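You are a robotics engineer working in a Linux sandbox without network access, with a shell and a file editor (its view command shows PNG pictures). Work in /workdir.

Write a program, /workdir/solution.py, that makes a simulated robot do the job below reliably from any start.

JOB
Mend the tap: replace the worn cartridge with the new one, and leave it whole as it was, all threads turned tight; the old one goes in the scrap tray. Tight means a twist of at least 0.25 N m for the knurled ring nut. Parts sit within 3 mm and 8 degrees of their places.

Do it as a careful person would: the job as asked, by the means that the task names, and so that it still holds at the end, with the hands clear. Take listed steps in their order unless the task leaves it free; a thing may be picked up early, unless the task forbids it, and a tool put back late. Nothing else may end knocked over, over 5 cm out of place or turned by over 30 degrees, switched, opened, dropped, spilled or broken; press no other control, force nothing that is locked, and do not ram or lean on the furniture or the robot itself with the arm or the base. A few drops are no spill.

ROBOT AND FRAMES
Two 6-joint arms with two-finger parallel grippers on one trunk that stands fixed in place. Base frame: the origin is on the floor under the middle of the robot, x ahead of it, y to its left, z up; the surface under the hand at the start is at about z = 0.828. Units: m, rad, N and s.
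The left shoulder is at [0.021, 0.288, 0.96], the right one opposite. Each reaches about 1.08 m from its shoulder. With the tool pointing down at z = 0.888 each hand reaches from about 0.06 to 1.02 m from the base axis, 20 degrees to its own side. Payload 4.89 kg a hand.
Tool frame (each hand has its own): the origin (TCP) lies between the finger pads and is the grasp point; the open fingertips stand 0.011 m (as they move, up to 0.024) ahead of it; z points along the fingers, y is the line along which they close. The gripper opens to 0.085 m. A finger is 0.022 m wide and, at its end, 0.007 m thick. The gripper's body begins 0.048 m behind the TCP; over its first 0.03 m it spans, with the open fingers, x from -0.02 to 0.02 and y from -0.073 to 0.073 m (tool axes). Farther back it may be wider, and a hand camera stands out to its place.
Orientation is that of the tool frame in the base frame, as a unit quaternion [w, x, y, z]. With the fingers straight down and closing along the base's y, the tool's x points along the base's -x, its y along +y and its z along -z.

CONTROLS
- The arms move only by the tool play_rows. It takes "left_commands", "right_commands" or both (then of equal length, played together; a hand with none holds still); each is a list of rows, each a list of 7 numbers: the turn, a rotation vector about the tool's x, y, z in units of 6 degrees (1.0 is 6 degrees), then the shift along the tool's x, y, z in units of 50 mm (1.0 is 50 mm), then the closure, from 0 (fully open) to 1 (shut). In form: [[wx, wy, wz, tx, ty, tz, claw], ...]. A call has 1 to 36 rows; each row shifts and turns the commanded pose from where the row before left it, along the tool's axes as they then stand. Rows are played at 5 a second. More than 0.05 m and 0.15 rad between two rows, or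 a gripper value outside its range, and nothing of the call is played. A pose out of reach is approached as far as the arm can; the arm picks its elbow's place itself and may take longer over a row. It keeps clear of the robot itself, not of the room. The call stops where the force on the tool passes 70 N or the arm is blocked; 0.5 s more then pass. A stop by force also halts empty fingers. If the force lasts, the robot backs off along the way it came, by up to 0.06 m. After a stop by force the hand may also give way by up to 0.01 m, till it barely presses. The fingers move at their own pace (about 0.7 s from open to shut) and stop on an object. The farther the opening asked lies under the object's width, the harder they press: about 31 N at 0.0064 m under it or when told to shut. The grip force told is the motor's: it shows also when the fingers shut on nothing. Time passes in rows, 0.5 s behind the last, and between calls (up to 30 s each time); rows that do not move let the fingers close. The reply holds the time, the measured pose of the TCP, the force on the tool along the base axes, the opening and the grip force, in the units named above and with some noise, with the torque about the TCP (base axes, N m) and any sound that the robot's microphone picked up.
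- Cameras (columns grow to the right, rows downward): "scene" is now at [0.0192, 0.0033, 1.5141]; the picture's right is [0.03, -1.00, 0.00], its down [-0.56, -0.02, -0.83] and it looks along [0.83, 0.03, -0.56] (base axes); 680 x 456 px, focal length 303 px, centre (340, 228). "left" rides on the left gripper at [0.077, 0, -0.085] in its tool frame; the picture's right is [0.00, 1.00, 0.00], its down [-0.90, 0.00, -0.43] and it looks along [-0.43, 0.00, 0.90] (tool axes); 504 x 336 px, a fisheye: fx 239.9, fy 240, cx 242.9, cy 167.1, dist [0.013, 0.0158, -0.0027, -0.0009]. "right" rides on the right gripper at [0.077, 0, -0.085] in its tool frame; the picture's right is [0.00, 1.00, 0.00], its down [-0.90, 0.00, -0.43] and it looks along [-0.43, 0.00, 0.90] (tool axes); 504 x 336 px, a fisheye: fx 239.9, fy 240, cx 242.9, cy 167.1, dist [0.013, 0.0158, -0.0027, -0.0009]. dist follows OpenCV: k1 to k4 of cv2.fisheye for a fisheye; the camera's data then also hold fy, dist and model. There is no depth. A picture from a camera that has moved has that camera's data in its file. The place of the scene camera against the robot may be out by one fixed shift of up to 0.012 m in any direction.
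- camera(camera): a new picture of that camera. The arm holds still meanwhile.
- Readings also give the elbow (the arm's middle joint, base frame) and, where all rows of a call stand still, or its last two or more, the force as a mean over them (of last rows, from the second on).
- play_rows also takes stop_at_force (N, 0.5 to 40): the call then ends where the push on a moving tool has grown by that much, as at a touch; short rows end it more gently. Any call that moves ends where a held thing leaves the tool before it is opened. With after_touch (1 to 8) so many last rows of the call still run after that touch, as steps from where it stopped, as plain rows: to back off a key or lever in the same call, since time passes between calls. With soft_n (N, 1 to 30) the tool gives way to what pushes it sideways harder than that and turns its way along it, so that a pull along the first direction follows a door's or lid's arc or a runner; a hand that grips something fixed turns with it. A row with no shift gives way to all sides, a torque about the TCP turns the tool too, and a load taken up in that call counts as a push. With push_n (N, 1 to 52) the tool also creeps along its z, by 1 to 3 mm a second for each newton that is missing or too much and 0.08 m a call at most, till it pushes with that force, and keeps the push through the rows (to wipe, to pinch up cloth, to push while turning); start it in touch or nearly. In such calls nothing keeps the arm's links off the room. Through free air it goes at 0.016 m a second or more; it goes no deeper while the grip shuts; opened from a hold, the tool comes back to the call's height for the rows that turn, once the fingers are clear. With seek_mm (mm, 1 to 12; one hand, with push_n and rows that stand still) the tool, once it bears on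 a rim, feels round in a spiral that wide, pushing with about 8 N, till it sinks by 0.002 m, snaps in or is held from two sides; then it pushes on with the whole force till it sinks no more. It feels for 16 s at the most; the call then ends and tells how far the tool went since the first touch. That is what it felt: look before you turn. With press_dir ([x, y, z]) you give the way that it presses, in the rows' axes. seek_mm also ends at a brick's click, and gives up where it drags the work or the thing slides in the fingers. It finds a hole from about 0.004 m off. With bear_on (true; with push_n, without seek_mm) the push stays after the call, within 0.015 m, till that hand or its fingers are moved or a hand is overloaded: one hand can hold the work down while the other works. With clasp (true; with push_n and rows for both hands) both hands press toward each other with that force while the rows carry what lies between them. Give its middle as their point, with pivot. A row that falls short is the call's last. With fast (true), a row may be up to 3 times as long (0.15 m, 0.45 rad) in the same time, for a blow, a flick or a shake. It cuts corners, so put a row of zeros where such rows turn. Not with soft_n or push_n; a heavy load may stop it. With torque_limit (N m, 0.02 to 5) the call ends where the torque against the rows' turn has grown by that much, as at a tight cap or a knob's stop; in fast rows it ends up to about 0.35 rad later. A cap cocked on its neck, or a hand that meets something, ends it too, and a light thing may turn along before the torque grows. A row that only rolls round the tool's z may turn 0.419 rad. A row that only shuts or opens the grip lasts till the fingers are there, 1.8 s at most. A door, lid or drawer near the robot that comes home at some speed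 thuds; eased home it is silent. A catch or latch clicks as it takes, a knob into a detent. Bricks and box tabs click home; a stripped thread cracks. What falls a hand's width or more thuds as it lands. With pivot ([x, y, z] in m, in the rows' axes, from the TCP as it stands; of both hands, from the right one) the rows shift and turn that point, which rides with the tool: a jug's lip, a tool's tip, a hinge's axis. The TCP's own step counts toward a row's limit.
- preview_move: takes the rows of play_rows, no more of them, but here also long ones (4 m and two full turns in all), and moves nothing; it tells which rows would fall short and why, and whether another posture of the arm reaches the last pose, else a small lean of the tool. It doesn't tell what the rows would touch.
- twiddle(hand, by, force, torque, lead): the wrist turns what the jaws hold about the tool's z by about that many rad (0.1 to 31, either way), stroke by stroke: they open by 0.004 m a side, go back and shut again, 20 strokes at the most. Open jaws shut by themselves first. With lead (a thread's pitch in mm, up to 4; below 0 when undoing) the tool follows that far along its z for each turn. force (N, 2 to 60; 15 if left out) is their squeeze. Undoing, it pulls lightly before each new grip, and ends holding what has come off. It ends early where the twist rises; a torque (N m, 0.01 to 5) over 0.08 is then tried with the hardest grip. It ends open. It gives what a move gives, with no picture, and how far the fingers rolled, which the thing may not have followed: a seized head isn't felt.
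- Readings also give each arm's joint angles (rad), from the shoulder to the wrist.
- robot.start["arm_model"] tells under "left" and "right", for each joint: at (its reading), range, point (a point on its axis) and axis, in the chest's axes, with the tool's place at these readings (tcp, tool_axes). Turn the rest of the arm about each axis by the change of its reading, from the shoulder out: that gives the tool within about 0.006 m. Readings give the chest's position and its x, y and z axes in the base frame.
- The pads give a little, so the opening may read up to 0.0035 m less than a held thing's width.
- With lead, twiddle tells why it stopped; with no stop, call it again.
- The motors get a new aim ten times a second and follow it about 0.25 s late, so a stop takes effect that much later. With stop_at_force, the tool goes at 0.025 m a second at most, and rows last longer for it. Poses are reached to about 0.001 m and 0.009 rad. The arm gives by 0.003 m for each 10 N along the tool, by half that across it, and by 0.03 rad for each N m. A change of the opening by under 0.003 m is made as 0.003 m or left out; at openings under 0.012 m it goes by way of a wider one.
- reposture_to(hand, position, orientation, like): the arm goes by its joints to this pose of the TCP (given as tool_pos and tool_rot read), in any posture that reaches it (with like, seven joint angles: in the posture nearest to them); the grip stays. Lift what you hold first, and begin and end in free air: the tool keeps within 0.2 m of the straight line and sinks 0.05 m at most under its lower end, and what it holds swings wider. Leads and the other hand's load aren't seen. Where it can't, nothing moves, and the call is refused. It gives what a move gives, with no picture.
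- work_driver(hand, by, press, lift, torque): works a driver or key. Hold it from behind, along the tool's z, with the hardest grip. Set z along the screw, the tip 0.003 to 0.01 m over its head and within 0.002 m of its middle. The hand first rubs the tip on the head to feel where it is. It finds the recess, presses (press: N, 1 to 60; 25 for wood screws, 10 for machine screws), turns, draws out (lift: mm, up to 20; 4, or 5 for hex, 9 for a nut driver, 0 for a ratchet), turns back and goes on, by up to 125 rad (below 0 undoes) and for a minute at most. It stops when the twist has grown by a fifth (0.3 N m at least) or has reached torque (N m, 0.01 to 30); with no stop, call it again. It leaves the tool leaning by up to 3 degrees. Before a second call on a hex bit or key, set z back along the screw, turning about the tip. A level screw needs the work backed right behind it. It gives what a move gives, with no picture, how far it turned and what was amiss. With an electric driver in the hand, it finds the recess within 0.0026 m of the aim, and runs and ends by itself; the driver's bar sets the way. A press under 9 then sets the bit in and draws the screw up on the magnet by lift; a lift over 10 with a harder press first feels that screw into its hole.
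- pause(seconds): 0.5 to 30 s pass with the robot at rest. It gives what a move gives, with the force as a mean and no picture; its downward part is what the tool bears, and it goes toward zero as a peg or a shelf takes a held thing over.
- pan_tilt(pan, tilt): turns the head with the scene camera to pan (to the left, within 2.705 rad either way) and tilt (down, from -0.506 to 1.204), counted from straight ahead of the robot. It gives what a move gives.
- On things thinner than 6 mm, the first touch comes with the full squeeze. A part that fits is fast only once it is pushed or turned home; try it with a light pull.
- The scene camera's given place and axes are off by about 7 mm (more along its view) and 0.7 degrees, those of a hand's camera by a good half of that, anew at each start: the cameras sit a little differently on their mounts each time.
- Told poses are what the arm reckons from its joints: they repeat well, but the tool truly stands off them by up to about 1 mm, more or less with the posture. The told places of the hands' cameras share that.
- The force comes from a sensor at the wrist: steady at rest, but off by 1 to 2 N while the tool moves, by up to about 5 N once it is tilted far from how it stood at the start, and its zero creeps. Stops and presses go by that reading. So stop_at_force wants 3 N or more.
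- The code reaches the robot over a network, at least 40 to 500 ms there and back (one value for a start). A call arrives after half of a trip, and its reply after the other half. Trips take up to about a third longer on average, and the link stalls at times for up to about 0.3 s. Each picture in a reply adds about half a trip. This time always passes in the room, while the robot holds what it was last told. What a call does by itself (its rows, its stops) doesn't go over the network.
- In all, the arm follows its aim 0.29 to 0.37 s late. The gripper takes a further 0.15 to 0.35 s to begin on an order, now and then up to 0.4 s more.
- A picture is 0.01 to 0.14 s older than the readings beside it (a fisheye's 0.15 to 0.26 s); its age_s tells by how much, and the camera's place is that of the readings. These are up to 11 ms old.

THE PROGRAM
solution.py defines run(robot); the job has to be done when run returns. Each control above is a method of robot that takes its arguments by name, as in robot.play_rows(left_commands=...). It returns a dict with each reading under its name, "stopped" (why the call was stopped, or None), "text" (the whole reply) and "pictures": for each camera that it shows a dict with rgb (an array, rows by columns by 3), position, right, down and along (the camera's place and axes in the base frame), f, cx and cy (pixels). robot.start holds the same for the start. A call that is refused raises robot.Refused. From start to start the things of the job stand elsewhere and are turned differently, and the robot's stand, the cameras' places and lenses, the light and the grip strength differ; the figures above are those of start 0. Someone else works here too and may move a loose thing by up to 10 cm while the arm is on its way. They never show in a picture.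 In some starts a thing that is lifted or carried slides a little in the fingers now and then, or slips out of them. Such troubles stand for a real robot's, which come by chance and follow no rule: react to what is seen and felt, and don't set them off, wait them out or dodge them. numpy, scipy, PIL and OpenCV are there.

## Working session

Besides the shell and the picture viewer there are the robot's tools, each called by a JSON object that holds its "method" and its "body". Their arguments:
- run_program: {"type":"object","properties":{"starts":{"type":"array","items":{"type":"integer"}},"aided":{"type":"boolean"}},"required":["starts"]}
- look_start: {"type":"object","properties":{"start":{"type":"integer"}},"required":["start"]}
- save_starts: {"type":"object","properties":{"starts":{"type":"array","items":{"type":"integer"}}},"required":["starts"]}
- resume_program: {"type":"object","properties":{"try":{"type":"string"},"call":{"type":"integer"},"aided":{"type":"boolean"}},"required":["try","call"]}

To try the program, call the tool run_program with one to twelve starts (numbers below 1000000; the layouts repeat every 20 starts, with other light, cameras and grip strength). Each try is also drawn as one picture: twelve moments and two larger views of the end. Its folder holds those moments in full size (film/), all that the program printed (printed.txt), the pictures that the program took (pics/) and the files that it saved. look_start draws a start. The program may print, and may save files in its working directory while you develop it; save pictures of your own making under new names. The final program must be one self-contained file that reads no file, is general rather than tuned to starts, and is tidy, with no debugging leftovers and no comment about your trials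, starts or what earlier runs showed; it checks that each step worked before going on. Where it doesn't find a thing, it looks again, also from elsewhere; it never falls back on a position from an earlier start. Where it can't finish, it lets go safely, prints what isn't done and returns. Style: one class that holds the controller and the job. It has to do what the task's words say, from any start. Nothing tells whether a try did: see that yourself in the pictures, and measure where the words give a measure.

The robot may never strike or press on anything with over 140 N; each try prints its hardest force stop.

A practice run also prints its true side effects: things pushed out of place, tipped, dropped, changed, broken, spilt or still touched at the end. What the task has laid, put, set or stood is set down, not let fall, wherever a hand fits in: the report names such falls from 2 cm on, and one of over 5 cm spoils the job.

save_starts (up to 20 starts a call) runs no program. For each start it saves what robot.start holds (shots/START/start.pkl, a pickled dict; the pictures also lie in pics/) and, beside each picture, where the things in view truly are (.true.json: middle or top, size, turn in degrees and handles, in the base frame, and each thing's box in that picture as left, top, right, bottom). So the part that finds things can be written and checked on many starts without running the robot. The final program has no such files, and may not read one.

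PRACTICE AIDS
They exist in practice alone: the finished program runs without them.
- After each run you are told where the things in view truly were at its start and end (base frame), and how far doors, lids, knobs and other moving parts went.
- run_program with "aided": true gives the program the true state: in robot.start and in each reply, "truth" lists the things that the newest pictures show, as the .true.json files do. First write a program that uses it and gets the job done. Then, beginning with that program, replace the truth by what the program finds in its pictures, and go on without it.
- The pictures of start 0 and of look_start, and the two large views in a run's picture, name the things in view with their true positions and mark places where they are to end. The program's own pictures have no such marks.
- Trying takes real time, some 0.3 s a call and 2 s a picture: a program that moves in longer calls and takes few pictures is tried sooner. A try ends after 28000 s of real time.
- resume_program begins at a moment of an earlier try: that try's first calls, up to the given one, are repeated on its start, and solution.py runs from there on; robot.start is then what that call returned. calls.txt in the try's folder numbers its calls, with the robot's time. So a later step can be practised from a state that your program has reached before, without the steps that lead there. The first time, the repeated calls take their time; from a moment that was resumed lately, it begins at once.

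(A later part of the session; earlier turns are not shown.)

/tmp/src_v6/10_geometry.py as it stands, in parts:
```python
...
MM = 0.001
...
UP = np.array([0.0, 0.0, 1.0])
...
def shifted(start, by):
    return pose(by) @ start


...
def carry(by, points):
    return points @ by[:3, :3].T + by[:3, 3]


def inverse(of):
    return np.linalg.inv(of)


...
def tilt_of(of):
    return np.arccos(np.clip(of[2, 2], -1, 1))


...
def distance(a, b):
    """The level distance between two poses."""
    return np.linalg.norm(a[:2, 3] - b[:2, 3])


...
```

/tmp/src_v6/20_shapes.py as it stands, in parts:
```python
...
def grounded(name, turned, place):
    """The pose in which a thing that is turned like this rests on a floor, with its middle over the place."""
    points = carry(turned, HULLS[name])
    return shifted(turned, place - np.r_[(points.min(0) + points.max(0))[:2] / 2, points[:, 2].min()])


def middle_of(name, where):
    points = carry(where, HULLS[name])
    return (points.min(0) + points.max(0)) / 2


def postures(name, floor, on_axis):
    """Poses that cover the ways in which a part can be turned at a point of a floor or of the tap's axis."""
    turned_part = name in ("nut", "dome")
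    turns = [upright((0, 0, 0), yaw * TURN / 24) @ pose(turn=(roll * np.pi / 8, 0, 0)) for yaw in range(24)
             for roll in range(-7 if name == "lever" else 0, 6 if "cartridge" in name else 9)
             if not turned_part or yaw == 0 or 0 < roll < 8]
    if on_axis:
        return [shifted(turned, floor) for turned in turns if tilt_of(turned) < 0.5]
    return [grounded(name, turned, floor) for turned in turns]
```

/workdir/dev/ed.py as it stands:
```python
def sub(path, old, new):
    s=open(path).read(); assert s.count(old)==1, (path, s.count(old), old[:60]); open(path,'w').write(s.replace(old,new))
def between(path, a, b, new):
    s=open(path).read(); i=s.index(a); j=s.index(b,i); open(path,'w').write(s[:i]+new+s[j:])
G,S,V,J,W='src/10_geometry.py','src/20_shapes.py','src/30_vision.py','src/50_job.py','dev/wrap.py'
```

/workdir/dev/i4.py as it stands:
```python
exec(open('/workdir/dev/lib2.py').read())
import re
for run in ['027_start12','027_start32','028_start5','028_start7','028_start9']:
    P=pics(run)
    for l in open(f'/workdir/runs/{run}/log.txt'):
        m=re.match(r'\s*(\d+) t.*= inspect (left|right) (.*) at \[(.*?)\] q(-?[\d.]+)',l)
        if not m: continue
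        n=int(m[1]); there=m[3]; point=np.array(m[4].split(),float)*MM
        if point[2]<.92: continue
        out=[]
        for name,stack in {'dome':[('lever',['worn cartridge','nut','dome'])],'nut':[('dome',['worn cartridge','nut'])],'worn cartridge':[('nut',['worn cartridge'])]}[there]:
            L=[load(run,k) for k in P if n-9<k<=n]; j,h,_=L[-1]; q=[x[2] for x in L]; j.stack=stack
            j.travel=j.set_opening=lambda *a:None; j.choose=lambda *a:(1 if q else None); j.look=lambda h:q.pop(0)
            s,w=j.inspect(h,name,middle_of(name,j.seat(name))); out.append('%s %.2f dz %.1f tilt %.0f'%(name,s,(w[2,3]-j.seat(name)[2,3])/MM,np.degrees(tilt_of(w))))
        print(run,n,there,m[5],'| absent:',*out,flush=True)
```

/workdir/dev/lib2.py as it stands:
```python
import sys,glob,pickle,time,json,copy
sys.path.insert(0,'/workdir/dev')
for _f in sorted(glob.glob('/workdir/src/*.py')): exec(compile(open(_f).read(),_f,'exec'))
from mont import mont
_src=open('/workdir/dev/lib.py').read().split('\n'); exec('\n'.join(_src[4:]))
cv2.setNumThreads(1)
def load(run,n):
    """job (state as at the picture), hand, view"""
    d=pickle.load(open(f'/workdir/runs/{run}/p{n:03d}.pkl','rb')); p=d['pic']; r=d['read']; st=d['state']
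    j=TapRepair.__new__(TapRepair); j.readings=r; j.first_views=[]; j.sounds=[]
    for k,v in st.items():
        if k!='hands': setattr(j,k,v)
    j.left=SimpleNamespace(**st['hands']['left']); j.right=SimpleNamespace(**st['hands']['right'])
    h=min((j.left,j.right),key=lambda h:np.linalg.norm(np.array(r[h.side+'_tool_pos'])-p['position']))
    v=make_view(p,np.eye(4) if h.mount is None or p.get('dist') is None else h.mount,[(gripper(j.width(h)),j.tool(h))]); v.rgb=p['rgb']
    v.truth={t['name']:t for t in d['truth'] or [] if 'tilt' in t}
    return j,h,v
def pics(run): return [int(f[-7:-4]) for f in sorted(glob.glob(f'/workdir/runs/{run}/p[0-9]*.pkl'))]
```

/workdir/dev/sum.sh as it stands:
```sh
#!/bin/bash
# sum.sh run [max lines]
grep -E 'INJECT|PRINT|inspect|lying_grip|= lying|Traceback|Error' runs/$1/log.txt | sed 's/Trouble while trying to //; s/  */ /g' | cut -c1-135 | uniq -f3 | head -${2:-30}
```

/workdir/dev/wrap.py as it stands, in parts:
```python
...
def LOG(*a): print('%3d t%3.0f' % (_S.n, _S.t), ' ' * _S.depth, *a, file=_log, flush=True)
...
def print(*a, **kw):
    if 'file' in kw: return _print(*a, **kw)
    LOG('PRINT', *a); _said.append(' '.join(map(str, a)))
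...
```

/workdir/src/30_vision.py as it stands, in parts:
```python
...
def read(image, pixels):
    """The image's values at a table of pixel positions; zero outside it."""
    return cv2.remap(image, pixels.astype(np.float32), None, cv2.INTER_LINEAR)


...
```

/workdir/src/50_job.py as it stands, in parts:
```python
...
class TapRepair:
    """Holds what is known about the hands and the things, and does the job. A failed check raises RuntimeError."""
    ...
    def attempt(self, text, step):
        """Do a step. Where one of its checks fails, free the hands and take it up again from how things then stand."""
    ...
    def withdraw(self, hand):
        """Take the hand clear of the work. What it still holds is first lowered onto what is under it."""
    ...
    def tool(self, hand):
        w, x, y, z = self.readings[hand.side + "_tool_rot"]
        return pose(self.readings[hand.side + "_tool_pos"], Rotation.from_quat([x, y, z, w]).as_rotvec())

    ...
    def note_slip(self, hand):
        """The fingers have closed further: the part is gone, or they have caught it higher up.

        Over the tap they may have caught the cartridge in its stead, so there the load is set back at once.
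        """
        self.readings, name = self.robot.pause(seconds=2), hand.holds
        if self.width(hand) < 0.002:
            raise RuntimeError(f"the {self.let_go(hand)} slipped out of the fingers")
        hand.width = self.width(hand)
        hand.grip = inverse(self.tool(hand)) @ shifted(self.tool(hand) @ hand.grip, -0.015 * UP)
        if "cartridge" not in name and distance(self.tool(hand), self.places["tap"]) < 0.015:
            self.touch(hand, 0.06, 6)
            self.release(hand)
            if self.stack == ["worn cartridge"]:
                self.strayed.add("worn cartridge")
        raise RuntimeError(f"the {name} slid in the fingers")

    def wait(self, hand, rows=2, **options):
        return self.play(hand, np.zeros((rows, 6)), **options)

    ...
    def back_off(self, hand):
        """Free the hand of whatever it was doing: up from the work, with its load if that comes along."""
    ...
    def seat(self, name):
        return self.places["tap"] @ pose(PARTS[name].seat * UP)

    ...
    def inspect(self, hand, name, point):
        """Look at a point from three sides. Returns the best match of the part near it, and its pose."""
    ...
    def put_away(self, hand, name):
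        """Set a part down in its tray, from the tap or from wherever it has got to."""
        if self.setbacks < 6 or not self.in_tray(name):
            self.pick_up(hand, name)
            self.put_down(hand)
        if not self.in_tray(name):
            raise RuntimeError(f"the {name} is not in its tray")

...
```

```bash
cd /workdir && grep -B12 "^226 .*PRINT" runs/032_start47/log.txt | cut -c1-190; python dev/events.py runs/032_start47 | cut -c1-200
cp -r src /tmp/src_v7
python - <<'E'
exec(open('dev/ed.py').read())
sub(J,'''        Over the tap they may have caught the cartridge in its stead, so there the load is set back at once.
''','''        Over the tap it may still hang in the socket, or the fingers may have caught the cartridge in its stead, so
        there the load is set back at once.
''')
sub(J,'''        if "cartridge" not in name and distance(self.tool(hand), self.places["tap"]) < 0.015:''','''        if distance(self.tool(hand), self.places["tap"]) < 0.015:''')
sub(S,'''    if on_axis:
        return [shifted(turned, floor) for turned in turns if tilt_of(turned) < 0.5]
    return [grounded(name, turned, floor) for turned in turns]
''','''    return [shifted(turned, floor) if on_axis and tilt_of(turned) < 0.5 else grounded(name, turned, floor)
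            for turned in turns]
''')
E
export OMP_NUM_THREADS=1 OPENBLAS_NUM_THREADS=1
cat > dev/i5.py <<'E'
exec(open('/workdir/dev/lib2.py').read())
import re
run='032_start49'; P=pics(run); P=sorted(int(f.split('/p')[-1][:-4]) for f in glob.glob(f'/workdir/runs/{run}/p[0-9]*.pkl'))
for n in (414,666,891,1095,1293,1470,1674,1867):
    L=[load(run,k) for k in [p for p in P if n-12<p<=n][-3:]]; j,h,_=L[-1]; q=[x[2] for x in L]; truth=q[-1].truth['worn cartridge']; name='worn cartridge'
    j.travel=j.set_opening=lambda *a:None; j.choose=lambda *a:(1 if q else None); j.look=lambda h:q.pop(0)
    t=time.time(); s,w=j.inspect(h,name,middle_of(name,j.seat(name)))
    c=carry(w,np.array([-.0015,0,.036])); print(n,len(L),'%.2f'%s,(c-truth['centre'])/MM,'tilt %.0f/%d'%(np.degrees(tilt_of(w)),truth['tilt']),'%.0fs'%(time.time()-t),flush=True)
E
python dev/i5.py & python dev/i4.py; wait
```

```text
216 t418  > screw_on
216 t418   > offer left nut
216 t418    > pick_up left nut
218 t421     . l 1 at [ 599.8  -33.9 1052.4] F [-0.4 -0.2 -0.8] Tz -0.02 w64.7  
219 t424     . l 11 at [ 566.8  259.  1052.4] F [-0.5 -1.  -0.4] Tz 0.0 w64.7  
220 t425     . l 4 at [565.2 259.4 930. ] F [-0.2 -0.7  0.3] Tz 0.01 w64.7  
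222 t426     = measure nut True q0.83 err [ 0. -0.  0.] yaw -106.2 tilt 0.0/0 cpu0
223 t427     . l 1 at [564.6 258.8 905.7] F [-0.2 -0.7 -0.1] Tz -0.01 w64.7  
224 t430     . l 2 stop_a=8 at [564.6 259.6 865.4] F [0.  0.2 1. ] Tz 0.02 w64.7 the force on the tool changed by a 
225 t431     . l 1 stop_a=8 at [564.9 259.2 865.1] F [0.1 0.  2.5] Tz -0.02 w65.3 the force on the tool changed by a 
226 t432     . l 1 stop_a=8 at [564.7 258.5 864.7] F [0.1 0.1 2.1] Tz -0.01 w65.3 the force on the tool changed by a 
226 t432     !! the left hand fell short of its aim
226 t432  PRINT Trouble while trying to screw the ring nut tight: the left hand fell short of its aim
== runs/032_start47
  t 336-339 worn cartridge [0.598, -0.033, 1.023, -89.0, 0] -> [0.515, -0.236, 1.024, -99.0, 15] | in R [ 4.   1.1 29.1] -125 -> [ 3.6  0.3 28.5] -123 w 0.0224
  t 341-342 worn cartridge [0.516, -0.236, 0.989, -100.0, 14] -> [0.523, -0.234, 0.965, -101.0, 0] | in R [ 3.4  0.1 28.7] -124 -> [ 3.7  0.8 28.6] -125 w 0.0224
  t 426-427 knurled ring nut [0.565, 0.259, 0.84, 70.0, 0] -> [0.563, 0.25, 0.84, 70.0, 0] | in L [ 0.2 -0.7 90.3] 70 -> [ 1.5 -8.9 65.7] 70 w 0.0647
  t 427-430 knurled ring nut [0.563, 0.25, 0.84, 70.0, 0] -> [0.55, 0.204, 0.84, 71.0, 0] | in L [ 1.5 -8.9 65.7] 70 -> [ 14.7 -55.6  25.4] 71 w 0.0647
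   119:pop 162:pop 644:snap 688:snap
414 3 0.52 [-0.1  -0.19 -1.12] tilt 61/60 4s
027_start12 109 dome 0.64 | absent: lever 0.24 dz 89.0 tilt 152
666 3 0.56 [ 0.05  0.09 -1.31] tilt 62/60 4s
027_start12 182 nut 0.44 | absent: dome 0.48 dz -3.9 tilt 0
891 3 0.51 [-0.54 -0.2  -2.08] tilt 66/66 4s
027_start12 244 worn cartridge 0.52 | absent: nut 0.00 dz 8.0 tilt 0
1095 3 0.51 [-0.    0.21 -1.71] tilt 75/74 4s
1293 3 0.47 [-0.53  0.46 -1.6 ] tilt 75/76 4s
027_start32 112 dome 0.63 | absent: lever 0.23 dz 87.3 tilt 161
1470 3 0.40 [-1.02  1.92 -1.  ] tilt 98/99 4s
027_start32 190 nut 0.48 | absent: dome 0.48 dz -3.6 tilt 1
1674 3 0.40 [-1.05  3.28 -0.61] tilt 99/99 4s
027_start32 249 worn cartridge 0.55 | absent: nut 0.00 dz 8.0 tilt 0
1867 3 0.55 [-0.79  1.4  -1.61] tilt 98/99 4s
028_start5 110 dome 0.67 | absent: lever 0.21 dz 52.4 tilt 111
028_start5 183 nut 0.52 | absent: dome 0.38 dz -0.5 tilt 5
028_start5 220 worn cartridge 0.46 | absent: nut 0.00 dz 8.0 tilt 0
028_start7 109 dome 0.65 | absent: lever 0.25 dz 46.0 tilt 75
028_start7 185 nut 0.54 | absent: dome 0.00 dz 16.1 tilt 0
028_start7 248 worn cartridge 0.41 | absent: nut 0.00 dz 8.0 tilt 0
028_start9 109 dome 0.72 | absent: lever 0.23 dz 37.1 tilt 68
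028_start9 185 nut 0.58 | absent: dome 0.38 dz -0.4 tilt 4
028_start9 248 worn cartridge 0.37 | absent: nut 0.00 dz 8.0 tilt 0
028_start9 340 worn cartridge 0.47 | absent: nut 0.00 dz 8.0 tilt 0
```

```bash
cd /workdir && cat > dev/oldslip.py <<'E'

# ==== dev: carry on with a cartridge that has slid
_ns = TapRepair.note_slip
def _ns2(self, hand):
    if 'cart' in hand.holds:
        tap = self.places['tap']; self.places['tap'] = shifted(tap, np.array([1., 0, 0]))
        try: _ns(self, hand)
        finally: self.places['tap'] = tap
    _ns(self, hand)
TapRepair.note_slip = _ns2
E
./mk.sh dev/oldslip.py; cat mk.sh
```

```text
1525 solution.py
#!/bin/bash
# mk.sh final | mk.sh [extra dev files]
cd /workdir
if [ "$1" = final ]; then cat src/*.py > solution.py; else cat src/*.py dev/wrap.py "$@" > solution.py; fi
python -m py_compile solution.py && wc -l solution.py
```

{"method": "run_program", "body": {"starts": [49], "aided": true}}

```text
start 49: the program ran to its end; ended at 856 s after 418 calls; force stops 0; side effects: none; picture: runs/033_start49/film.png
truly, at the start (base frame, m): spare mixer tap middle [0.527, 0.045, 0.895], turned -120.0 degrees; new cartridge middle [0.555, 0.212, 0.868], turned 61.0 degrees; cover dome middle [0.554, 0.03, 0.964], turned -120.0 degrees; tap lever middle [0.525, 0.046, 0.999], turned -120.0 degrees; scrap tray top [0.553, -0.192, 0.832], turned -100.0 degrees; tap parts tray middle [0.507, 0.316, 0.834], turned -84.0 degrees; reading glasses middle [0.71, 0.15, 0.849], turned -78.0 degrees; measuring jug middle [0.74, 0.37, 0.9], turned 110.0 degrees; scrap tray middle [0.553, -0.192, 0.843], turned -100.0 degrees; rechargeable battery middle [0.68, -0.15, 0.853], turned -80.0 degrees; silver ring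 middle [0.68, 0.01, 0.832], turned -90.0 degrees; rechargeable battery middle [0.7, -0.115, 0.853], turned -80.0 degrees; battery tester test button middle [0.696, -0.234, 0.851], slid to -0.0 (shut 0.0, open 0.003)
truly, at the end (base frame, m): spare mixer tap middle [0.527, 0.045, 0.895], turned -120.0 degrees; cover dome middle [0.554, 0.03, 0.964], turned -119.0 degrees; tap lever middle [0.525, 0.046, 0.999], turned -119.0 degrees; worn cartridge middle [0.553, -0.193, 0.868], turned -131.0 degrees; scrap tray top [0.553, -0.192, 0.832], turned -100.0 degrees; mixer tap leaflet middle [0.505, 0.701, 0.961], turned -88.0 degrees
truly, parts that move: battery tester test button slides from 0 (shut) to 3 (open) mm: -0 at the start, -0 to -0 on the way, -0 at the end; ultraviolet box lid turns from 0 (shut) to 100 (open) degrees: -0 at the start, -0 to -0 on the way, -0 at the end; ultraviolet box start button slides from 0 (shut) to 3 (open) mm: -0 at the start, -0 to -0 on the way, -0 at the end; top centre bench drawer slides from 0 (shut) to 380 (open) mm: 0 at the start, 0 to 0 on the way, 0 at the end; wax warmer heat dial turns from 0 (shut) to 180 (open) degrees: 0 at the start, 0 to 0 on the way, 0 at the end; middle centre bench drawer slides from 0 (shut) to 380 (open) mm: 0 at the start, 0 to 0 on the way, 0 at the end; top right bench drawer slides from 0 (shut) to 380 (open) mm: 0 at the start, 0 to 0 on the way, 0 at the end; ultrasonic cleaner start button slides from 0 (shut) to 3 (open) mm: -0 at the start, -0 to -0 on the way, -0 at the end
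t 856.3 calls 418 cpu 66 troubles 1 The tap is mended.
```

```bash
cd /workdir && dev/sum.sh 033_start49 | cut -c1-170; python dev/events.py runs/033_start49 | cut -c1-200; ls runs | tail -3
```

```text
303 t608 PRINT press on the lever: the lever slipped out of the fingers
321 t635 = inspect left lever at [473.4 367.4 847. ] q0.41 err [-142.9 199.7 0. ] yaw -165.0 tilt 133.0/169 cpu22
341 t688 = inspect left lever at [629.2 242.2 848. ] q0.71 err [-0.8 0.2 1. ] yaw -0.1 tilt 170.8/169 cpu9
341 t688 > lying_grip left lever
418 t856 PRINT The tap is mended.
== runs/033_start49
  t 117-121 tap lever [0.526, 0.046, 1.044, -120.0, 0] -> [0.471, 0.373, 1.04, -114.0, 7] | in L [32.7 -0.6  7.7] -90 -> [31.8 -0.4 11.3] -90 w 0.0416
  t 131-132 tap lever [0.473, 0.371, 0.848, -114.0, 7] -> [0.474, 0.37, 0.849, -114.0, 0] | in L [31.3 -0.3 11.3] -90 -> [29.9 -0.8 10.2] -90 w 0.0572
  t 330-334 worn cartridge [0.552, 0.03, 1.023, -120.0, 0] -> [0.547, -0.196, 1.023, -130.0, 15] | in R [ 3.7  0.8 29.3] -162 -> [ 3.1  0.8 29.3] -161 w 0.0228
  t 336-337 worn cartridge [0.547, -0.196, 0.989, -130.0, 14] -> [0.554, -0.194, 0.964, -131.0, 0] | in R [ 3.1  1.2 28.8] -161 -> [ 3.6  0.9 28.8] -162 w 0.0228
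  t 604-605 tap lever [0.474, 0.37, 0.91, -115.0, 0] -> [0.625, 0.218, 0.854, -106.0, 113] | in L [32.5  0.4  7.6] -92 -> [-165.3  -79.6  161.4] -83 w 0.0
  t 605-608 tap lever [0.625, 0.218, 0.854, -106.0, 113] -> [0.618, 0.241, 0.852, -102.0, 169] | in L [-165.3  -79.6  161.4] -83 -> [-150.1  -61.   162.6] -79 w 0.0
  t 723-731 tap lever [0.617, 0.241, 1.032, -102.0, 169] -> [0.507, 0.204, 1.205, -178.0, 99] | in L [-0.7 32.1 25.3] 0 -> [-0.3 33.  26. ] 5 w 0.0408
  t 749-751 tap lever [0.507, 0.204, 1.205, -180.0, 100] -> [0.506, 0.125, 1.22, 179.0, 98] | in R [-28.7  -0.9  -5. ] 91 -> [-27.3  -1.5  -5.2] 90 w 0.0416
  t 759-763 tap lever [0.505, 0.125, 1.22, 179.0, 98] -> [0.485, 0.256, 1.057, -114.0, 19] | in R [-27.2  -0.5  -5.2] 90 -> [-26.4  -0.   -4.7] 90 w 0.0416
  t 768-769 tap lever [0.485, 0.257, 1.057, -114.0, 20] -> [0.486, 0.255, 1.046, -114.0, 3] | in R [-25.6  -0.2  -4.9] 90 -> [-26.1   0.3  -3.9] 90 w 0.0416
  t 776-778 tap lever [0.486, 0.256, 0.851, -114.0, 4] -> [0.487, 0.254, 0.849, -114.0, 0] | in R [-25.5  -0.7  -4.9] 90 -> [-24.7   0.7  -2.4] 90 w 0.0576
   113:pop 154:pop 581:snap 830:snap
032_start48
032_start49
033_start49
```

```bash
cd /workdir && ls dev; grep -l "p[0-9]*.pkl\|resume" dev/*.py; python - <<'E'
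import pickle,numpy as np
d=pickle.load(open('runs/032_start49/p173.pkl','rb'))
st=d['state']
def conv(x):
    if isinstance(x,np.ndarray): return 'np.array(%r)'%x.tolist()
    if isinstance(x,dict): return '{'+', '.join('%r: %s'%(k,conv(v)) for k,v in x.items())+'}'
    return repr(x)
open('dev/res49.py','w').write('''

# ==== dev: resume
_ST = %s
_init = TapRepair.__init__
def _init2(self, robot):
    robot.start = dict(robot.start, arm_model={k: v['model'] for k, v in _ST['hands'].items()})
    _init(self, robot)
TapRepair.__init__ = _init2
def MAIN(job):
    for k, v in _ST.items():
        if k != 'hands': setattr(job, k, v)
    for h in (job.left, job.right): vars(h).update(_ST['hands'][h.side])
    job.attempt('scrap', lambda: job.put_away(job.right, 'worn cartridge'))
    job.withdraw(job.right); print('DONE')
''' % conv(st))
print(st['stack'],st['strayed'],st['hands']['right']['opening'])
E
./mk.sh dev/res49.py; sed -n 165,169p runs/032_start49/calls.txt | cut -c1-150
```

```text
a1.py
base.py
c1.py
c2.py
cal.py
catch.py
crop.py
dims.json
e1.py
e2.py
e3.py
e4.py
e5.py
e6.py
e7.py
e8.py
e9.py
ed.py
events.py
h1.py
h2.py
h3.py
i1.py
i2.py
i3.py
i4.py
i5.py
inject.py
lay.py
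lib.py
lib2.py
mont.py
mounts.pkl
oldslip.py
p1.py
sum.sh
t1.py
t10.py
t11.py
t2.py
t3.py
t4.py
t5.py
t6.py
t7.py
t8.py
t9.py
tight.py
tri.py
tune.py
u1.py
u2.py
u3.py
u4.py
v1.py
v2.py
v3.py
wrap.py
[] {'worn cartridge'} 0.085
1530 solution.py
165 338.7 s play_rows
166 339.9 s play_rows
167 342.6 s pause
168 344.0 s play_rows
169 345.9 s play_rows
```

{"method": "resume_program", "body": {"try": "032_start49", "call": 167, "aided": true}}

```text
start 49: the program ran to its end; ended at 505 s after 74 calls; force stops 0; side effects: none; picture: runs/034_start49/film.png
truly, at the start (base frame, m): spare mixer tap middle [0.527, 0.045, 0.895], turned -120.0 degrees; new cartridge middle [0.555, 0.212, 0.868], turned 61.0 degrees; cover dome middle [0.554, 0.03, 0.964], turned -120.0 degrees; tap lever middle [0.525, 0.046, 0.999], turned -120.0 degrees; scrap tray top [0.553, -0.192, 0.832], turned -100.0 degrees; tap parts tray middle [0.507, 0.316, 0.834], turned -84.0 degrees; reading glasses middle [0.71, 0.15, 0.849], turned -78.0 degrees; measuring jug middle [0.74, 0.37, 0.9], turned 110.0 degrees; scrap tray middle [0.553, -0.192, 0.843], turned -100.0 degrees; rechargeable battery middle [0.68, -0.15, 0.853], turned -80.0 degrees; silver ring middle [0.68, 0.01, 0.832], turned -90.0 degrees; rechargeable battery middle [0.7, -0.115, 0.853], turned -80.0 degrees; battery tester test button middle [0.696, -0.234, 0.851], slid to -0.0 (shut 0.0, open 0.003)
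truly, at the end (base frame, m): spare mixer tap middle [0.527, 0.045, 0.895], turned -120.0 degrees; new cartridge middle [0.555, 0.212, 0.868], turned 61.0 degrees; knurled ring nut middle [0.564, 0.312, 0.84], turned -6.0 degrees; cover dome middle [0.463, 0.266, 0.847], turned -115.0 degrees; tap lever middle [0.471, 0.37, 0.849], turned -114.0 degrees; worn cartridge middle [0.559, -0.206, 0.851], turned -173.0 degrees; scrap tray top [0.553, -0.192, 0.832], turned -100.0 degrees; mixer tap leaflet middle [0.505, 0.701, 0.961], turned -88.0 degrees
truly, parts that move: battery tester test button slides from 0 (shut) to 3 (open) mm: -0 at the start, -0 to -0 on the way, -0 at the end; ultraviolet box lid turns from 0 (shut) to 100 (open) degrees: -0 at the start, -0 to -0 on the way, -0 at the end; ultraviolet box start button slides from 0 (shut) to 3 (open) mm: -0 at the start, -0 to -0 on the way, -0 at the end; top centre bench drawer slides from 0 (shut) to 380 (open) mm: 0 at the start, 0 to 0 on the way, 0 at the end; wax warmer heat dial turns from 0 (shut) to 180 (open) degrees: 0 at the start, 0 to 0 on the way, 0 at the end; middle centre bench drawer slides from 0 (shut) to 380 (open) mm: 0 at the start, 0 to 0 on the way, 0 at the end; ultrasonic cleaner start button slides from 0 (shut) to 3 (open) mm: -0 at the start, -0 to -0 on the way, -0 at the end; scent diffuser mist button slides from 0 (shut) to 3 (open) mm: -0 at the start, -0 to -0 on the way, -0 at the end
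t 504.8 calls 74 cpu 36 troubles 0 DONE
```

```bash
cd /workdir && cut -c1-170 runs/034_start49/log.txt | grep -v " \. r " ; grep " \. r " runs/034_start49/log.txt | tail -22 | cut -c1-150; python dev/events.py runs/034_start49 | cut -c1-200
```

```text
  0 t343  > pick_up right worn cartridge
  0 t343   > find right worn cartridge
 15 t366    = inspect right worn cartridge at [551.8 -27.9 853. ] q0.21 err [  -2.9    1.2 -107.6] yaw -104.6 tilt 87.5/60 cpu10
 26 t397    = inspect right worn cartridge at [553.3  30.7 965.6] q0.53 err [ 0.4 -0.3 -1.5] yaw 98.3 tilt 60.6/60 cpu4
 26 t397   > lying_grip right worn cartridge
 34 t414  > put_down right
 39 t420   = measure_grip right worn cartridge q0.49 grip [-17.4  -0.3  24.9] [49.9 -0.2] err [-0.3  0.1 -1.2] yaw 97.9 tilt 60.3/60 PRIOR [-0.7  0.1 -1.1] yaw 97.9 tilt 
 39 t420   = measure scrap tray True q0.74 err [0.9 1.3 0. ] yaw -0.0 tilt 0.0/0 cpu0
 45 t431   > find right worn cartridge
 61 t459    = inspect right worn cartridge at [ 555.9 -191.7  847. ] q0.36 err [ 0.2  1.3 -1.4] yaw -165.6 tilt 91.5/90 cpu17
 72 t496    = inspect right worn cartridge at [553.3  30.7 965.6] q0.19 err [ -8.5 228.   97.9] yaw -114.2 tilt 115.7/90 cpu3
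 74 t505  PRINT DONE
 36 t418   . r 11 at [ 557.2 -181.1 1052.7] F [ 0.   0.5 -0.5] Tz 0.0 w34.0  
 37 t419   . r 2 at [ 555.1 -181.6 1018.4] F [ 0.   0.1 -0.7] Tz 0.0 w34.0  
 40 t422   . r 3 at [ 556.  -178.8  970.1] F [ 0.1  0.  -0.2] Tz 0.0 w34.0  
 41 t424   . r 7 at [ 555.6 -179.4  895.6] F [-0.3  0.  -0.4] Tz 0.0 w34.0  
 42 t428   . r 18 stop_a=3.5 at [ 555.5 -179.5  870.1] F [-0.2 -0.6  0.6] Tz 0.01 w34.0 the force on the tool changed by a 
 44 t430   . r 4 at [ 555.  -179.5  909.7] F [-0.1 -0.1 -0.5] Tz -0.01 w50.0  
 45 t431   . r 1 at [ 555.6 -179.5  940.4] F [-0.2  0.4  0. ] Tz 0.01 w50.0  
 47 t434     . r 3 at [ 556.1 -179.6 1052.1] F [ 0.  -0.2 -0.4] Tz -0.02 w85.3  
 48 t440     . r 27 at [ 570.9 -166.  1051.5] F [-0.5 -0.1 -0.5] Tz -0.01 w85.3  
 49 t442     . r 3 at [ 571.2 -165.9  942.2] F [ 0.   0.2 -0.4] Tz 0.02 w85.3  
 52 t444     . r 3 at [ 570.6 -165.9 1051.8] F [ 0.3  0.  -0.7] Tz -0.02 w85.3  
 53 t448     . r 15 at [ 526.8 -191.8 1052.6] F [-0.6  0.5  0.3] Tz -0.01 w85.3  
 54 t449     . r 3 at [ 525.2 -192.4  942.5] F [-0.7  0.   0.5] Tz 0.04 w85.3  
 57 t452     . r 3 at [ 525.8 -192.7 1052.1] F [-0.6  0.2 -0.2] Tz 0.02 w85.3  
 58 t456     . r 16 at [ 571.6 -217.1 1051.9] F [ 0.2  1.  -0.6] Tz 0.0 w85.3  
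 59 t458     . r 3 at [ 570.9 -217.8  942.2] F [ 0.6  0.9 -0.3] Tz 0.01 w85.3  
 63 t478     . r 3 at [ 570.6 -218.  1052.3] F [ 0.6  0.4 -1. ] Tz 0.0 w85.3  
 64 t484     . r 30 at [ 568.1   56.9 1061.3] F [ 0.6 -0.2 -0.8] Tz -0.03 w85.3  
 67 t490     . r 15 at [ 523.2   30.7 1061.6] F [-0.2  0.1 -0.1] Tz 0.03 w85.3  
 70 t495     . r 16 at [ 569.4    5.6 1060.8] F [ 0.2  0.8 -0.2] Tz 0.0 w85.3  
 73 t500  . r 3 at [ 568.7    5.1 1168.3] F [ 0.1  0.3 -0.6] Tz -0.02 w85.3  
 74 t505  . r 18 at [ 330.8 -660.6 1267.1] F [-0.2  0.1  0.3] Tz 0.01 w85.3  
== runs/034_start49
  t 428-429 worn cartridge [0.556, -0.193, 0.864, -155.0, 61] -> [0.559, -0.206, 0.851, -173.0, 90] | in R [13.5  1.1  6. ] 109 -> [26.8 -0.4 19. ] 91 w 0.05
   
```

```bash
cd /workdir && python - <<'E'
s=open('dev/res49.py').read()
i=s.index("    job.attempt('scrap'")
s=s[:i]+'''    h, name = job.right, 'worn cartridge'
    t = job.tool(h); job.places[name] = job.seat(name)
    h.holds, h.width, h.opening, h.stance = name, 0.0228, 0, np.eye(4)
    h.grip = inverse(shifted(t, (0.9929 - t[2, 3]) * UP)) @ job.seat(name)
    try: job.wait(h, 1)
    except RuntimeError as e: print(e)
'''+s[i:]
open('dev/res49b.py','w').write(s)
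E
./mk.sh dev/res49b.py
```

```text
1536 solution.py
```

{"method": "resume_program", "body": {"try": "032_start49", "call": 162, "aided": true}}

```text
start 49: the program ran to its end; ended at 406 s after 42 calls; force stops 0; side effects: none; picture: runs/035_start49/film.png
truly, at the start (base frame, m): spare mixer tap middle [0.527, 0.045, 0.895], turned -120.0 degrees; new cartridge middle [0.555, 0.212, 0.868], turned 61.0 degrees; cover dome middle [0.554, 0.03, 0.964], turned -120.0 degrees; tap lever middle [0.525, 0.046, 0.999], turned -120.0 degrees; scrap tray top [0.553, -0.192, 0.832], turned -100.0 degrees; tap parts tray middle [0.507, 0.316, 0.834], turned -84.0 degrees; reading glasses middle [0.71, 0.15, 0.849], turned -78.0 degrees; measuring jug middle [0.74, 0.37, 0.9], turned 110.0 degrees; scrap tray middle [0.553, -0.192, 0.843], turned -100.0 degrees; rechargeable battery middle [0.68, -0.15, 0.853], turned -80.0 degrees; silver ring middle [0.68, 0.01, 0.832], turned -90.0 degrees; rechargeable battery middle [0.7, -0.115, 0.853], turned -80.0 degrees; battery tester test button middle [0.696, -0.234, 0.851], slid to -0.0 (shut 0.0, open 0.003)
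truly, at the end (base frame, m): spare mixer tap middle [0.527, 0.045, 0.895], turned -120.0 degrees; new cartridge middle [0.555, 0.212, 0.868], turned 61.0 degrees; knurled ring nut middle [0.564, 0.312, 0.84], turned -6.0 degrees; cover dome middle [0.463, 0.266, 0.847], turned -115.0 degrees; tap lever middle [0.471, 0.37, 0.849], turned -114.0 degrees; worn cartridge middle [0.554, -0.19, 0.868], turned -130.0 degrees; scrap tray top [0.553, -0.192, 0.832], turned -100.0 degrees; mixer tap leaflet middle [0.505, 0.701, 0.961], turned -88.0 degrees
truly, parts that move: battery tester test button slides from 0 (shut) to 3 (open) mm: -0 at the start, -0 to -0 on the way, -0 at the end; ultraviolet box lid turns from 0 (shut) to 100 (open) degrees: -0 at the start, -0 to -0 on the way, -0 at the end; ultraviolet box start button slides from 0 (shut) to 3 (open) mm: -0 at the start, -0 to -0 on the way, -0 at the end; top centre bench drawer slides from 0 (shut) to 380 (open) mm: 0 at the start, 0 to 0 on the way, 0 at the end; wax warmer heat dial turns from 0 (shut) to 180 (open) degrees: 0 at the start, 0 to 0 on the way, 0 at the end; middle centre bench drawer slides from 0 (shut) to 380 (open) mm: 0 at the start, 0 to 0 on the way, 0 at the end; ultrasonic cleaner start button slides from 0 (shut) to 3 (open) mm: -0 at the start, -0 to -0 on the way, -0 at the end; top right bench drawer slides from 0 (shut) to 380 (open) mm: 0 at the start, 0 to 0 on the way, 0 at the end
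t 406.0 calls 42 cpu 5 troubles 1 DONE
```

```bash
cd /workdir && cut -c1-170 runs/035_start49/log.txt | head -60; python dev/events.py runs/035_start49 | cut -c1-200
```

```text
  1 t335  > note_slip right
  3 t338   . r 26 stop_a=6 at [ 550.9   26.9 1023.9] F [0.5 0.1 0.2] Tz -0.03 w12.0 the force on the tool changed by a 
  4 t340   !! the worn cartridge slid in the fingers
  4 t340  PRINT the worn cartridge slid in the fingers
  5 t341  . r 1 stop_a=18 at [ 551.1   27.  1041.8] F [-0.1  0.  -0.1] Tz -0.01 w27.6  
  5 t341  > pick_up right worn cartridge
  5 t341   > find right worn cartridge
  7 t344     . r 1 at [ 551.1   27.1 1052.7] F [ 0.2  0.2 -0.4] Tz -0.02 w85.3  
  8 t349     . r 21 at [ 567.9   56.6 1060.7] F [ 0.3 -0.4 -0.6] Tz -0.03 w85.3  
 11 t354     . r 15 at [ 524.3   30.8 1061.4] F [-0.3  0.1  0.3] Tz 0.01 w85.3  
 14 t359     . r 16 at [ 568.7    5.6 1062.1] F [ 0.1  0.6 -0.8] Tz -0.01 w85.3  
 16 t360    = inspect right worn cartridge at [553.3  30.7 965.6] q0.42 err [ 1.1 -0.3 -0.6] yaw -0.3 tilt 3.8/4 cpu4
 18 t369   . r 10 at [ 551.8   26.3 1052.2] F [0.  0.1 0. ] Tz -0.02 w39.2  
 20 t370   = measure worn cartridge True q0.59 err [ 1.  -0.1 -0.6] yaw -0.3 tilt 3.8/4 cpu0
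 21 t371   . r 1 at [ 551.8   26.4 1039.8] F [0.1 0.  0.4] Tz 0.0 w39.2  
 22 t374   . r 2 stop_a=8 at [552.6  26.5 997.4] F [-0.2  0.2  0.5] Tz -0.02 w39.2  
 24 t377   . r 5 stop_a=20 at [ 552.8   26.5 1008.7] F [ 0.1 -0.1 -1.1] Tz 0.01 w23.2  
 25 t378   . r 1 stop_a=10 at [ 552.6   26.4 1025. ] F [-0.1  0.1 -1.1] Tz -0.01 w23.2  
 26 t380   . r 1 stop_a=10 at [ 551.6   27.5 1039.9] F [-0.4  0.  -0.9] Tz -0.02 w23.2  
 26 t380  > put_down right
 27 t381   . r 1 at [ 551.6   27.5 1052.5] F [-0.1 -0.1 -1.1] Tz -0.01 w23.2  
 28 t384   . r 12 at [ 550.7 -195.1 1052.4] F [ 0.1  0.2 -0.8] Tz -0.01 w23.2  
 29 t385   . r 2 at [ 550.  -194.3 1017.3] F [-0.2  0.3 -0.6] Tz -0.01 w23.2  
 31 t386   = measure_grip right worn cartridge q0.61 grip [12.7  1.8 63.4] [-15.1  -3.3] err [ 0.6  0.2 -0.1] yaw -0.7 tilt 15.7/16 PRIOR [ 0.4  0.4 -0.7] yaw -0.7 tilt 1
 31 t386   = measure scrap tray True q0.69 err [1.7 0.9 0. ] yaw -0.0 tilt 0.0/0 cpu0
 32 t388   . r 2 at [ 551.3 -193.8  993.4] F [ 0.1  0.3 -0.1] Tz 0.0 w23.2  
 33 t390   . r 7 at [ 550.5 -193.2  919.2] F [-0.2 -0.1  0.1] Tz 0.0 w23.2  
 34 t393   . r 19 stop_a=3.5 at [ 550.7 -192.7  897.1] F [-0.1  0.4  0.9] Tz 0.0 w23.2 the force on the tool changed by a 
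 36 t396   . r 5 at [ 541.3 -198.8  936.1] F [-0.1  0.2 -0.4] Tz -0.01 w39.6  
 37 t397   . r 1 at [ 541.5 -198.8  965.4] F [-0.3 -0.2 -0.1] Tz 0.01 w39.6  
 39 t398   = measure worn cartridge True q0.68 err [-0.2 -0.5  0. ] yaw -0.3 tilt 0.0/0 cpu0
 40 t401  . r 2 stop_a=18 at [ 541.3 -198.9 1020.6] F [-0.6 -0.1 -0.3] Tz -0.01 w39.6  
 41 t402  . r 4 at [ 541.5 -199.2 1168.2] F [-0.1  0.  -0.1] Tz 0.01 w39.6  
 42 t406  . r 13 at [ 332.6 -660.8 1268.8] F [ 0.1  0.1 -0.4] Tz -0.01 w39.6  
 42 t406  PRINT DONE
== runs/035_start49
  t 381-384 worn cartridge [0.553, 0.031, 1.023, -131.0, 4] -> [0.547, -0.196, 1.023, -129.0, 15] | in R [ 3.9  1.5 29.4] -173 -> [ 3.4  2.1 29.4] -172 w 0.0232
  t 386-388 worn cartridge [0.546, -0.196, 0.989, -129.0, 16] -> [0.554, -0.191, 0.964, -129.0, 1] | in R [ 3.9  1.6 28.5] -173 -> [ 4.   1.8 29.3] -173 w 0.0232
   
```

```bash
cd /workdir && cat > dev/absent.py <<'E'

# ==== dev: look on the tap for a part that is not there
def MAIN(job):
    job.attempt('survey', job.survey)
    for hand, name in ((job.left, 'lever'), (job.left, 'dome'), (job.left, 'nut'), (job.right, 'worn cartridge')):
        if not job.attempt('off ' + name, lambda: job.put_away(hand, name)): return
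        job.back_off(hand)
        for n in [name] + ['new cartridge'] * ('worn' in name):
            s, w = job.inspect(hand, n, middle_of(n, job.seat(n)))
            LOG('ABSENT', n, '%.2f dz %.1f tilt %.0f' % (s, (w[2, 3] - job.seat(n)[2, 3]) / MM, np.degrees(tilt_of(w))))
    job.withdraw(job.left); job.withdraw(job.right); print('DONE')
E
./mk.sh dev/absent.py
```

```text
1526 solution.py
```

{"method": "run_program", "body": {"starts": [1,14,23,36,48], "aided": true}}

```text
start 1: the program ran to its end; ended at 510 s after 217 calls; force stops 0; side effects: none; picture: runs/036_start1/film.png
truly, at the start (base frame, m): spare mixer tap middle [0.739, 0.056, 0.895], turned -65.0 degrees; new cartridge middle [0.748, 0.244, 0.868], turned -97.0 degrees; cover dome middle [0.766, 0.069, 0.964], turned -65.0 degrees; tap lever middle [0.737, 0.055, 0.999], turned -65.0 degrees; scrap tray top [0.757, -0.202, 0.832], turned -68.0 degrees
truly, at the end (base frame, m): spare mixer tap middle [0.739, 0.056, 0.895], turned -65.0 degrees; new cartridge middle [0.748, 0.244, 0.868], turned -97.0 degrees; knurled ring nut middle [0.714, 0.31, 0.84], turned 45.0 degrees; cover dome middle [0.64, 0.261, 0.847], turned -63.0 degrees; tap lever middle [0.667, 0.377, 0.849], turned -63.0 degrees; worn cartridge middle [0.758, -0.202, 0.868], turned -68.0 degrees; scrap tray top [0.757, -0.202, 0.832], turned -68.0 degrees
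truly, parts that move: battery tester test button slides from 0 (shut) to 3 (open) mm: -0 at the start, -0 to -0 on the way, -0 at the end; scent diffuser mist button slides from 0 (shut) to 3 (open) mm: -0 at the start, -0 to -0 on the way, -0 at the end; ultraviolet box lid turns from 0 (shut) to 100 (open) degrees: -0 at the start, -0 to -0 on the way, -0 at the end; top right bench drawer slides from 0 (shut) to 380 (open) mm: 0 at the start, 0 to 0 on the way, 0 at the end; ultraviolet box start button slides from 0 (shut) to 3 (open) mm: -0 at the start, -0 to -0 on the way, -0 at the end; top centre bench drawer slides from 0 (shut) to 380 (open) mm: 0 at the start, 0 to 0 on the way, 0 at the end; wax warmer heat dial turns from 0 (shut) to 180 (open) degrees: 0 at the start, 0 to 0 on the way, 0 at the end; middle centre bench drawer slides from 0 (shut) to 380 (open) mm: 0 at the start, 0 to 0 on the way, 0 at the end
t 509.7 calls 217 cpu 46 troubles 0 DONE

start 14: the program ran to its end; ended at 504 s after 224 calls; force stops 0; side effects: none; picture: runs/036_start14/film.png
truly, at the start (base frame, m): spare mixer tap middle [0.612, -0.062, 0.895], turned -67.0 degrees; new cartridge middle [0.64, 0.149, 0.868], turned -55.0 degrees; cover dome middle [0.641, -0.051, 0.964], turned -67.0 degrees; tap lever middle [0.611, -0.063, 0.999], turned -67.0 degrees; scrap tray top [0.591, -0.298, 0.832], turned -72.0 degrees; tap parts tray middle [0.62, 0.225, 0.834], turned -93.0 degrees; scrap tray middle [0.591, -0.298, 0.843], turned -72.0 degrees; reading glasses middle [0.81, 0.05, 0.849], turned -78.0 degrees; measuring jug middle [0.84, 0.27, 0.9], turned 110.0 degrees; rechargeable battery middle [0.78, -0.25, 0.853], turned -80.0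 degrees
truly, at the end (base frame, m): spare mixer tap middle [0.612, -0.062, 0.895], turned -67.0 degrees; new cartridge middle [0.64, 0.149, 0.868], turned -55.0 degrees; knurled ring nut middle [0.677, 0.229, 0.84], turned 75.0 degrees; cover dome middle [0.566, 0.182, 0.847], turned -63.0 degrees; tap lever middle [0.594, 0.279, 0.849], turned -64.0 degrees; worn cartridge middle [0.592, -0.299, 0.868], turned -72.0 degrees; scrap tray top [0.591, -0.298, 0.832], turned -72.0 degrees; mixer tap leaflet middle [0.604, 0.65, 0.961], turned -89.0 degrees
truly, parts that move: battery tester test button slides from 0 (shut) to 3 (open) mm: -0 at the start, -0 to -0 on the way, -0 at the end; scent diffuser mist button slides from 0 (shut) to 3 (open) mm: -0 at the start, -0 to -0 on the way, -0 at the end; ultraviolet box lid turns from 0 (shut) to 100 (open) degrees: -0 at the start, -0 to -0 on the way, -0 at the end; ultraviolet box start button slides from 0 (shut) to 3 (open) mm: -0 at the start, -0 to -0 on the way, -0 at the end; top right bench drawer slides from 0 (shut) to 380 (open) mm: 0 at the start, 0 to 0 on the way, 0 at the end; top centre bench drawer slides from 0 (shut) to 380 (open) mm: 0 at the start, 0 to 0 on the way, 0 at the end; wax warmer heat dial turns from 0 (shut) to 180 (open) degrees: 0 at the start, 0 to 0 on the way, 0 at the end; middle centre bench drawer slides from 0 (shut) to 380 (open) mm: 0 at the start, 0 to 0 on the way, 0 at the end
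t 504.3 calls 224 cpu 55 troubles 0 DONE

start 23: the program ran to its end; ended at 473 s after 224 calls; force stops 0; side effects: none; picture: runs/036_start23/film.png
truly, at the start (base frame, m): spare mixer tap middle [0.596, 0.132, 0.895], turned -112.0 degrees; new cartridge middle [0.612, 0.319, 0.868], turned -76.0 degrees; cover dome middle [0.625, 0.12, 0.964], turned -112.0 degrees; tap lever middle [0.595, 0.132, 0.999], turned -112.0 degrees; scrap tray top [0.656, -0.117, 0.832], turned -86.0 degrees; tap parts tray middle [0.614, 0.39, 0.834], turned -90.0 degrees; scrap tray middle [0.656, -0.117, 0.843], turned -86.0 degrees; measuring jug middle [0.84, 0.42, 0.9], turned 110.0 degrees
truly, at the end (base frame, m): spare mixer tap middle [0.596, 0.132, 0.895], turned -112.0 degrees; new cartridge middle [0.612, 0.319, 0.868], turned -76.0 degrees; knurled ring nut middle [0.669, 0.378, 0.84], turned 18.0 degrees; cover dome middle [0.562, 0.379, 0.847], turned -120.0 degrees; tap lever middle [0.641, 0.457, 0.849], turned -89.0 degrees; worn cartridge middle [0.657, -0.116, 0.868], turned -113.0 degrees; scrap tray top [0.656, -0.117, 0.832], turned -86.0 degrees
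truly, parts that move: battery tester test button slides from 0 (shut) to 3 (open) mm: -0 at the start, -0 to -0 on the way, -0 at the end; ultraviolet box lid turns from 0 (shut) to 100 (open) degrees: -0 at the start, -0 to -0 on the way, -0 at the end; top centre bench drawer slides from 0 (shut) to 380 (open) mm: 0 at the start, 0 to 0 on the way, 0 at the end; wax warmer heat dial turns from 0 (shut) to 180 (open) degrees: 0 at the start, 0 to 0 on the way, 0 at the end; middle centre bench drawer slides from 0 (shut) to 380 (open) mm: 0 at the start, 0 to 0 on the way, 0 at the end; top right bench drawer slides from 0 (shut) to 380 (open) mm: 0 at the start, 0 to 0 on the way, 0 at the end
t 472.7 calls 224 cpu 50 troubles 0 DONE

start 36: the program ran to its end; ended at 490 s after 241 calls; force stops 0; side effects: none; picture: runs/036_start36/film.png
truly, at the start (base frame, m): spare mixer tap middle [0.559, 0.025, 0.895], turned -88.0 degrees; new cartridge middle [0.498, 0.203, 0.868], turned -92.0 degrees; cover dome middle [0.59, 0.026, 0.964], turned -88.0 degrees; tap lever middle [0.557, 0.025, 0.999], turned -88.0 degrees; scrap tray top [0.548, -0.219, 0.832], turned -86.0 degrees; scrap tray middle [0.548, -0.219, 0.843], turned -86.0 degrees; tap parts tray middle [0.553, 0.281, 0.834], turned -92.0 degrees; rechargeable battery middle [0.73, -0.2, 0.853], turned -80.0 degrees; battery tester test button middle [0.746, -0.284, 0.851], slid to -0.0 (shut 0.0, open 0.003); rechargeable battery middle [0.75, -0.165, 0.853], turned -80.0 degrees; measuring jug middle [0.79, 0.32, 0.9], turned 110.0 degrees; battery tester middle [0.78, -0.28, 0.848], turned -84.0 degrees; reading glasses middle [0.76, 0.1, 0.849], turned -78.0 degrees
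truly, at the end (base frame, m): spare mixer tap middle [0.559, 0.025, 0.895], turned -88.0 degrees; new cartridge middle [0.498, 0.203, 0.868], turned -92.0 degrees; knurled ring nut middle [0.517, 0.272, 0.84], turned -19.0 degrees; cover dome middle [0.603, 0.232, 0.847], turned -94.0 degrees; tap lever middle [0.529, 0.351, 0.849], turned -92.0 degrees; worn cartridge middle [0.549, -0.22, 0.868], turned -86.0 degrees; scrap tray top [0.548, -0.219, 0.832], turned -86.0 degrees; mixer tap leaflet middle [0.56, 0.718, 0.961], turned -95.0 degrees
truly, parts that move: battery tester test button slides from 0 (shut) to 3 (open) mm: -0 at the start, -0 to -0 on the way, -0 at the end; ultraviolet box lid turns from 0 (shut) to 100 (open) degrees: -0 at the start, -0 to -0 on the way, -0 at the end; top right bench drawer slides from 0 (shut) to 380 (open) mm: 0 at the start, 0 to 0 on the way, 0 at the end; top centre bench drawer slides from 0 (shut) to 380 (open) mm: 0 at the start, 0 to 0 on the way, 0 at the end; wax warmer heat dial turns from 0 (shut) to 180 (open) degrees: 0 at the start, 0 to 0 on the way, 0 at the end; middle centre bench drawer slides from 0 (shut) to 380 (open) mm: 0 at the start, 0 to 0 on the way, 0 at the end
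t 490.4 calls 241 cpu 50 troubles 0 DONE

start 48: the program ran to its end; ended at 638 s after 282 calls; force stops 0; side effects: none; picture: runs/036_start48/film.png
truly, at the start (base frame, m): spare mixer tap middle [0.689, -0.102, 0.895], turned -101.0 degrees; new cartridge middle [0.693, 0.104, 0.868], turned 131.0 degrees; cover dome middle [0.719, -0.108, 0.964], turned -101.0 degrees; tap lever middle [0.687, -0.102, 0.999], turned -101.0 degrees; scrap tray top [0.714, -0.354, 0.832], turned -99.0 degrees; scrap tray middle [0.714, -0.354, 0.843], turned -99.0 degrees
truly, at the end (base frame, m): spare mixer tap middle [0.689, -0.102, 0.895], turned -101.0 degrees; new cartridge middle [0.693, 0.104, 0.868], turned 131.0 degrees; knurled ring nut middle [0.625, 0.164, 0.84], turned -129.0 degrees; cover dome middle [0.731, 0.187, 0.847], turned -87.0 degrees; tap lever middle [0.648, 0.263, 0.849], turned -87.0 degrees; worn cartridge middle [0.712, -0.351, 0.868], turned -100.0 degrees; scrap tray top [0.714, -0.354, 0.832], turned -99.0 degrees
truly, parts that move: scent diffuser mist button slides from 0 (shut) to 3 (open) mm: -0 at the start, -0 to -0 on the way, -0 at the end; battery tester test button slides from 0 (shut) to 3 (open) mm: -0 at the start, -0 to -0 on the way, -0 at the end; ultraviolet box lid turns from 0 (shut) to 100 (open) degrees: -0 at the start, -0 to -0 on the way, -0 at the end; ultraviolet box start button slides from 0 (shut) to 3 (open) mm: -0 at the start, -0 to -0 on the way, -0 at the end; electric toothbrush power button slides from 0 (shut) to 3 (open) mm: -0 at the start, -0 to -0 on the way, -0 at the end; wax warmer heat dial turns from 0 (shut) to 180 (open) degrees: 0 at the start, 0 to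 0 on the way, 0 at the end; top centre bench drawer slides from 0 (shut) to 380 (open) mm: 0 at the start, 0 to 0 on the way, 0 at the end; middle centre bench drawer slides from 0 (shut) to 380 (open) mm: 0 at the start, 0 to 0 on the way, 0 at the end
t 638.3 calls 282 cpu 55 troubles 2 DONE
```

```bash
cd /workdir && grep -h "ABSENT\|PRINT" runs/036_*/log.txt | cut -c1-150
```

```text
 82 t180  ABSENT lever 0.32 dz 53.1 tilt 154
116 t248  ABSENT dome 0.31 dz 0.2 tilt 3
172 t408  ABSENT nut 0.00 dz 8.0 tilt 0
206 t482  ABSENT worn cartridge 0.23 dz 38.3 tilt 115
213 t497  ABSENT new cartridge 0.15 dz 20.5 tilt 94
217 t510  PRINT DONE
 83 t169  ABSENT lever 0.25 dz 30.0 tilt 66
119 t240  ABSENT dome 0.31 dz 0.9 tilt 3
173 t392  ABSENT nut 0.00 dz 8.0 tilt 0
210 t467  ABSENT worn cartridge 0.15 dz 44.2 tilt 119
220 t492  ABSENT new cartridge 0.15 dz 38.1 tilt 115
224 t504  PRINT DONE
 85 t163  ABSENT lever 0.25 dz 59.2 tilt 60
121 t231  ABSENT dome 0.32 dz 1.3 tilt 1
178 t383  ABSENT nut 0.00 dz 8.0 tilt 0
212 t446  ABSENT worn cartridge 0.19 dz 40.0 tilt 119
219 t460  ABSENT new cartridge 0.17 dz 44.8 tilt 120
224 t473  PRINT DONE
 91 t161  ABSENT lever 0.29 dz 63.4 tilt 59
127 t228  ABSENT dome 0.32 dz 1.9 tilt 1
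189 t383  ABSENT nut 0.00 dz 8.0 tilt 0
226 t454  ABSENT worn cartridge 0.20 dz 40.3 tilt 118
236 t477  ABSENT new cartridge 0.14 dz 33.8 tilt 112
241 t490  PRINT DONE
 88 t184  ABSENT lever 0.26 dz 46.2 tilt 13
121 t249  ABSENT dome 0.36 dz 0.6 tilt 3
155 t366  PRINT Trouble while trying to off nut: the nut slid in the fingers
173 t400  PRINT Trouble while trying to off nut: the nut does not come free
220 t499  ABSENT nut 0.00 dz 8.0 tilt 0
268 t599  ABSENT worn cartridge 0.14 dz 33.1 tilt 112
278 t625  ABSENT new cartridge 0.16 dz 33.7 tilt 108
282 t638  PRINT DONE
```

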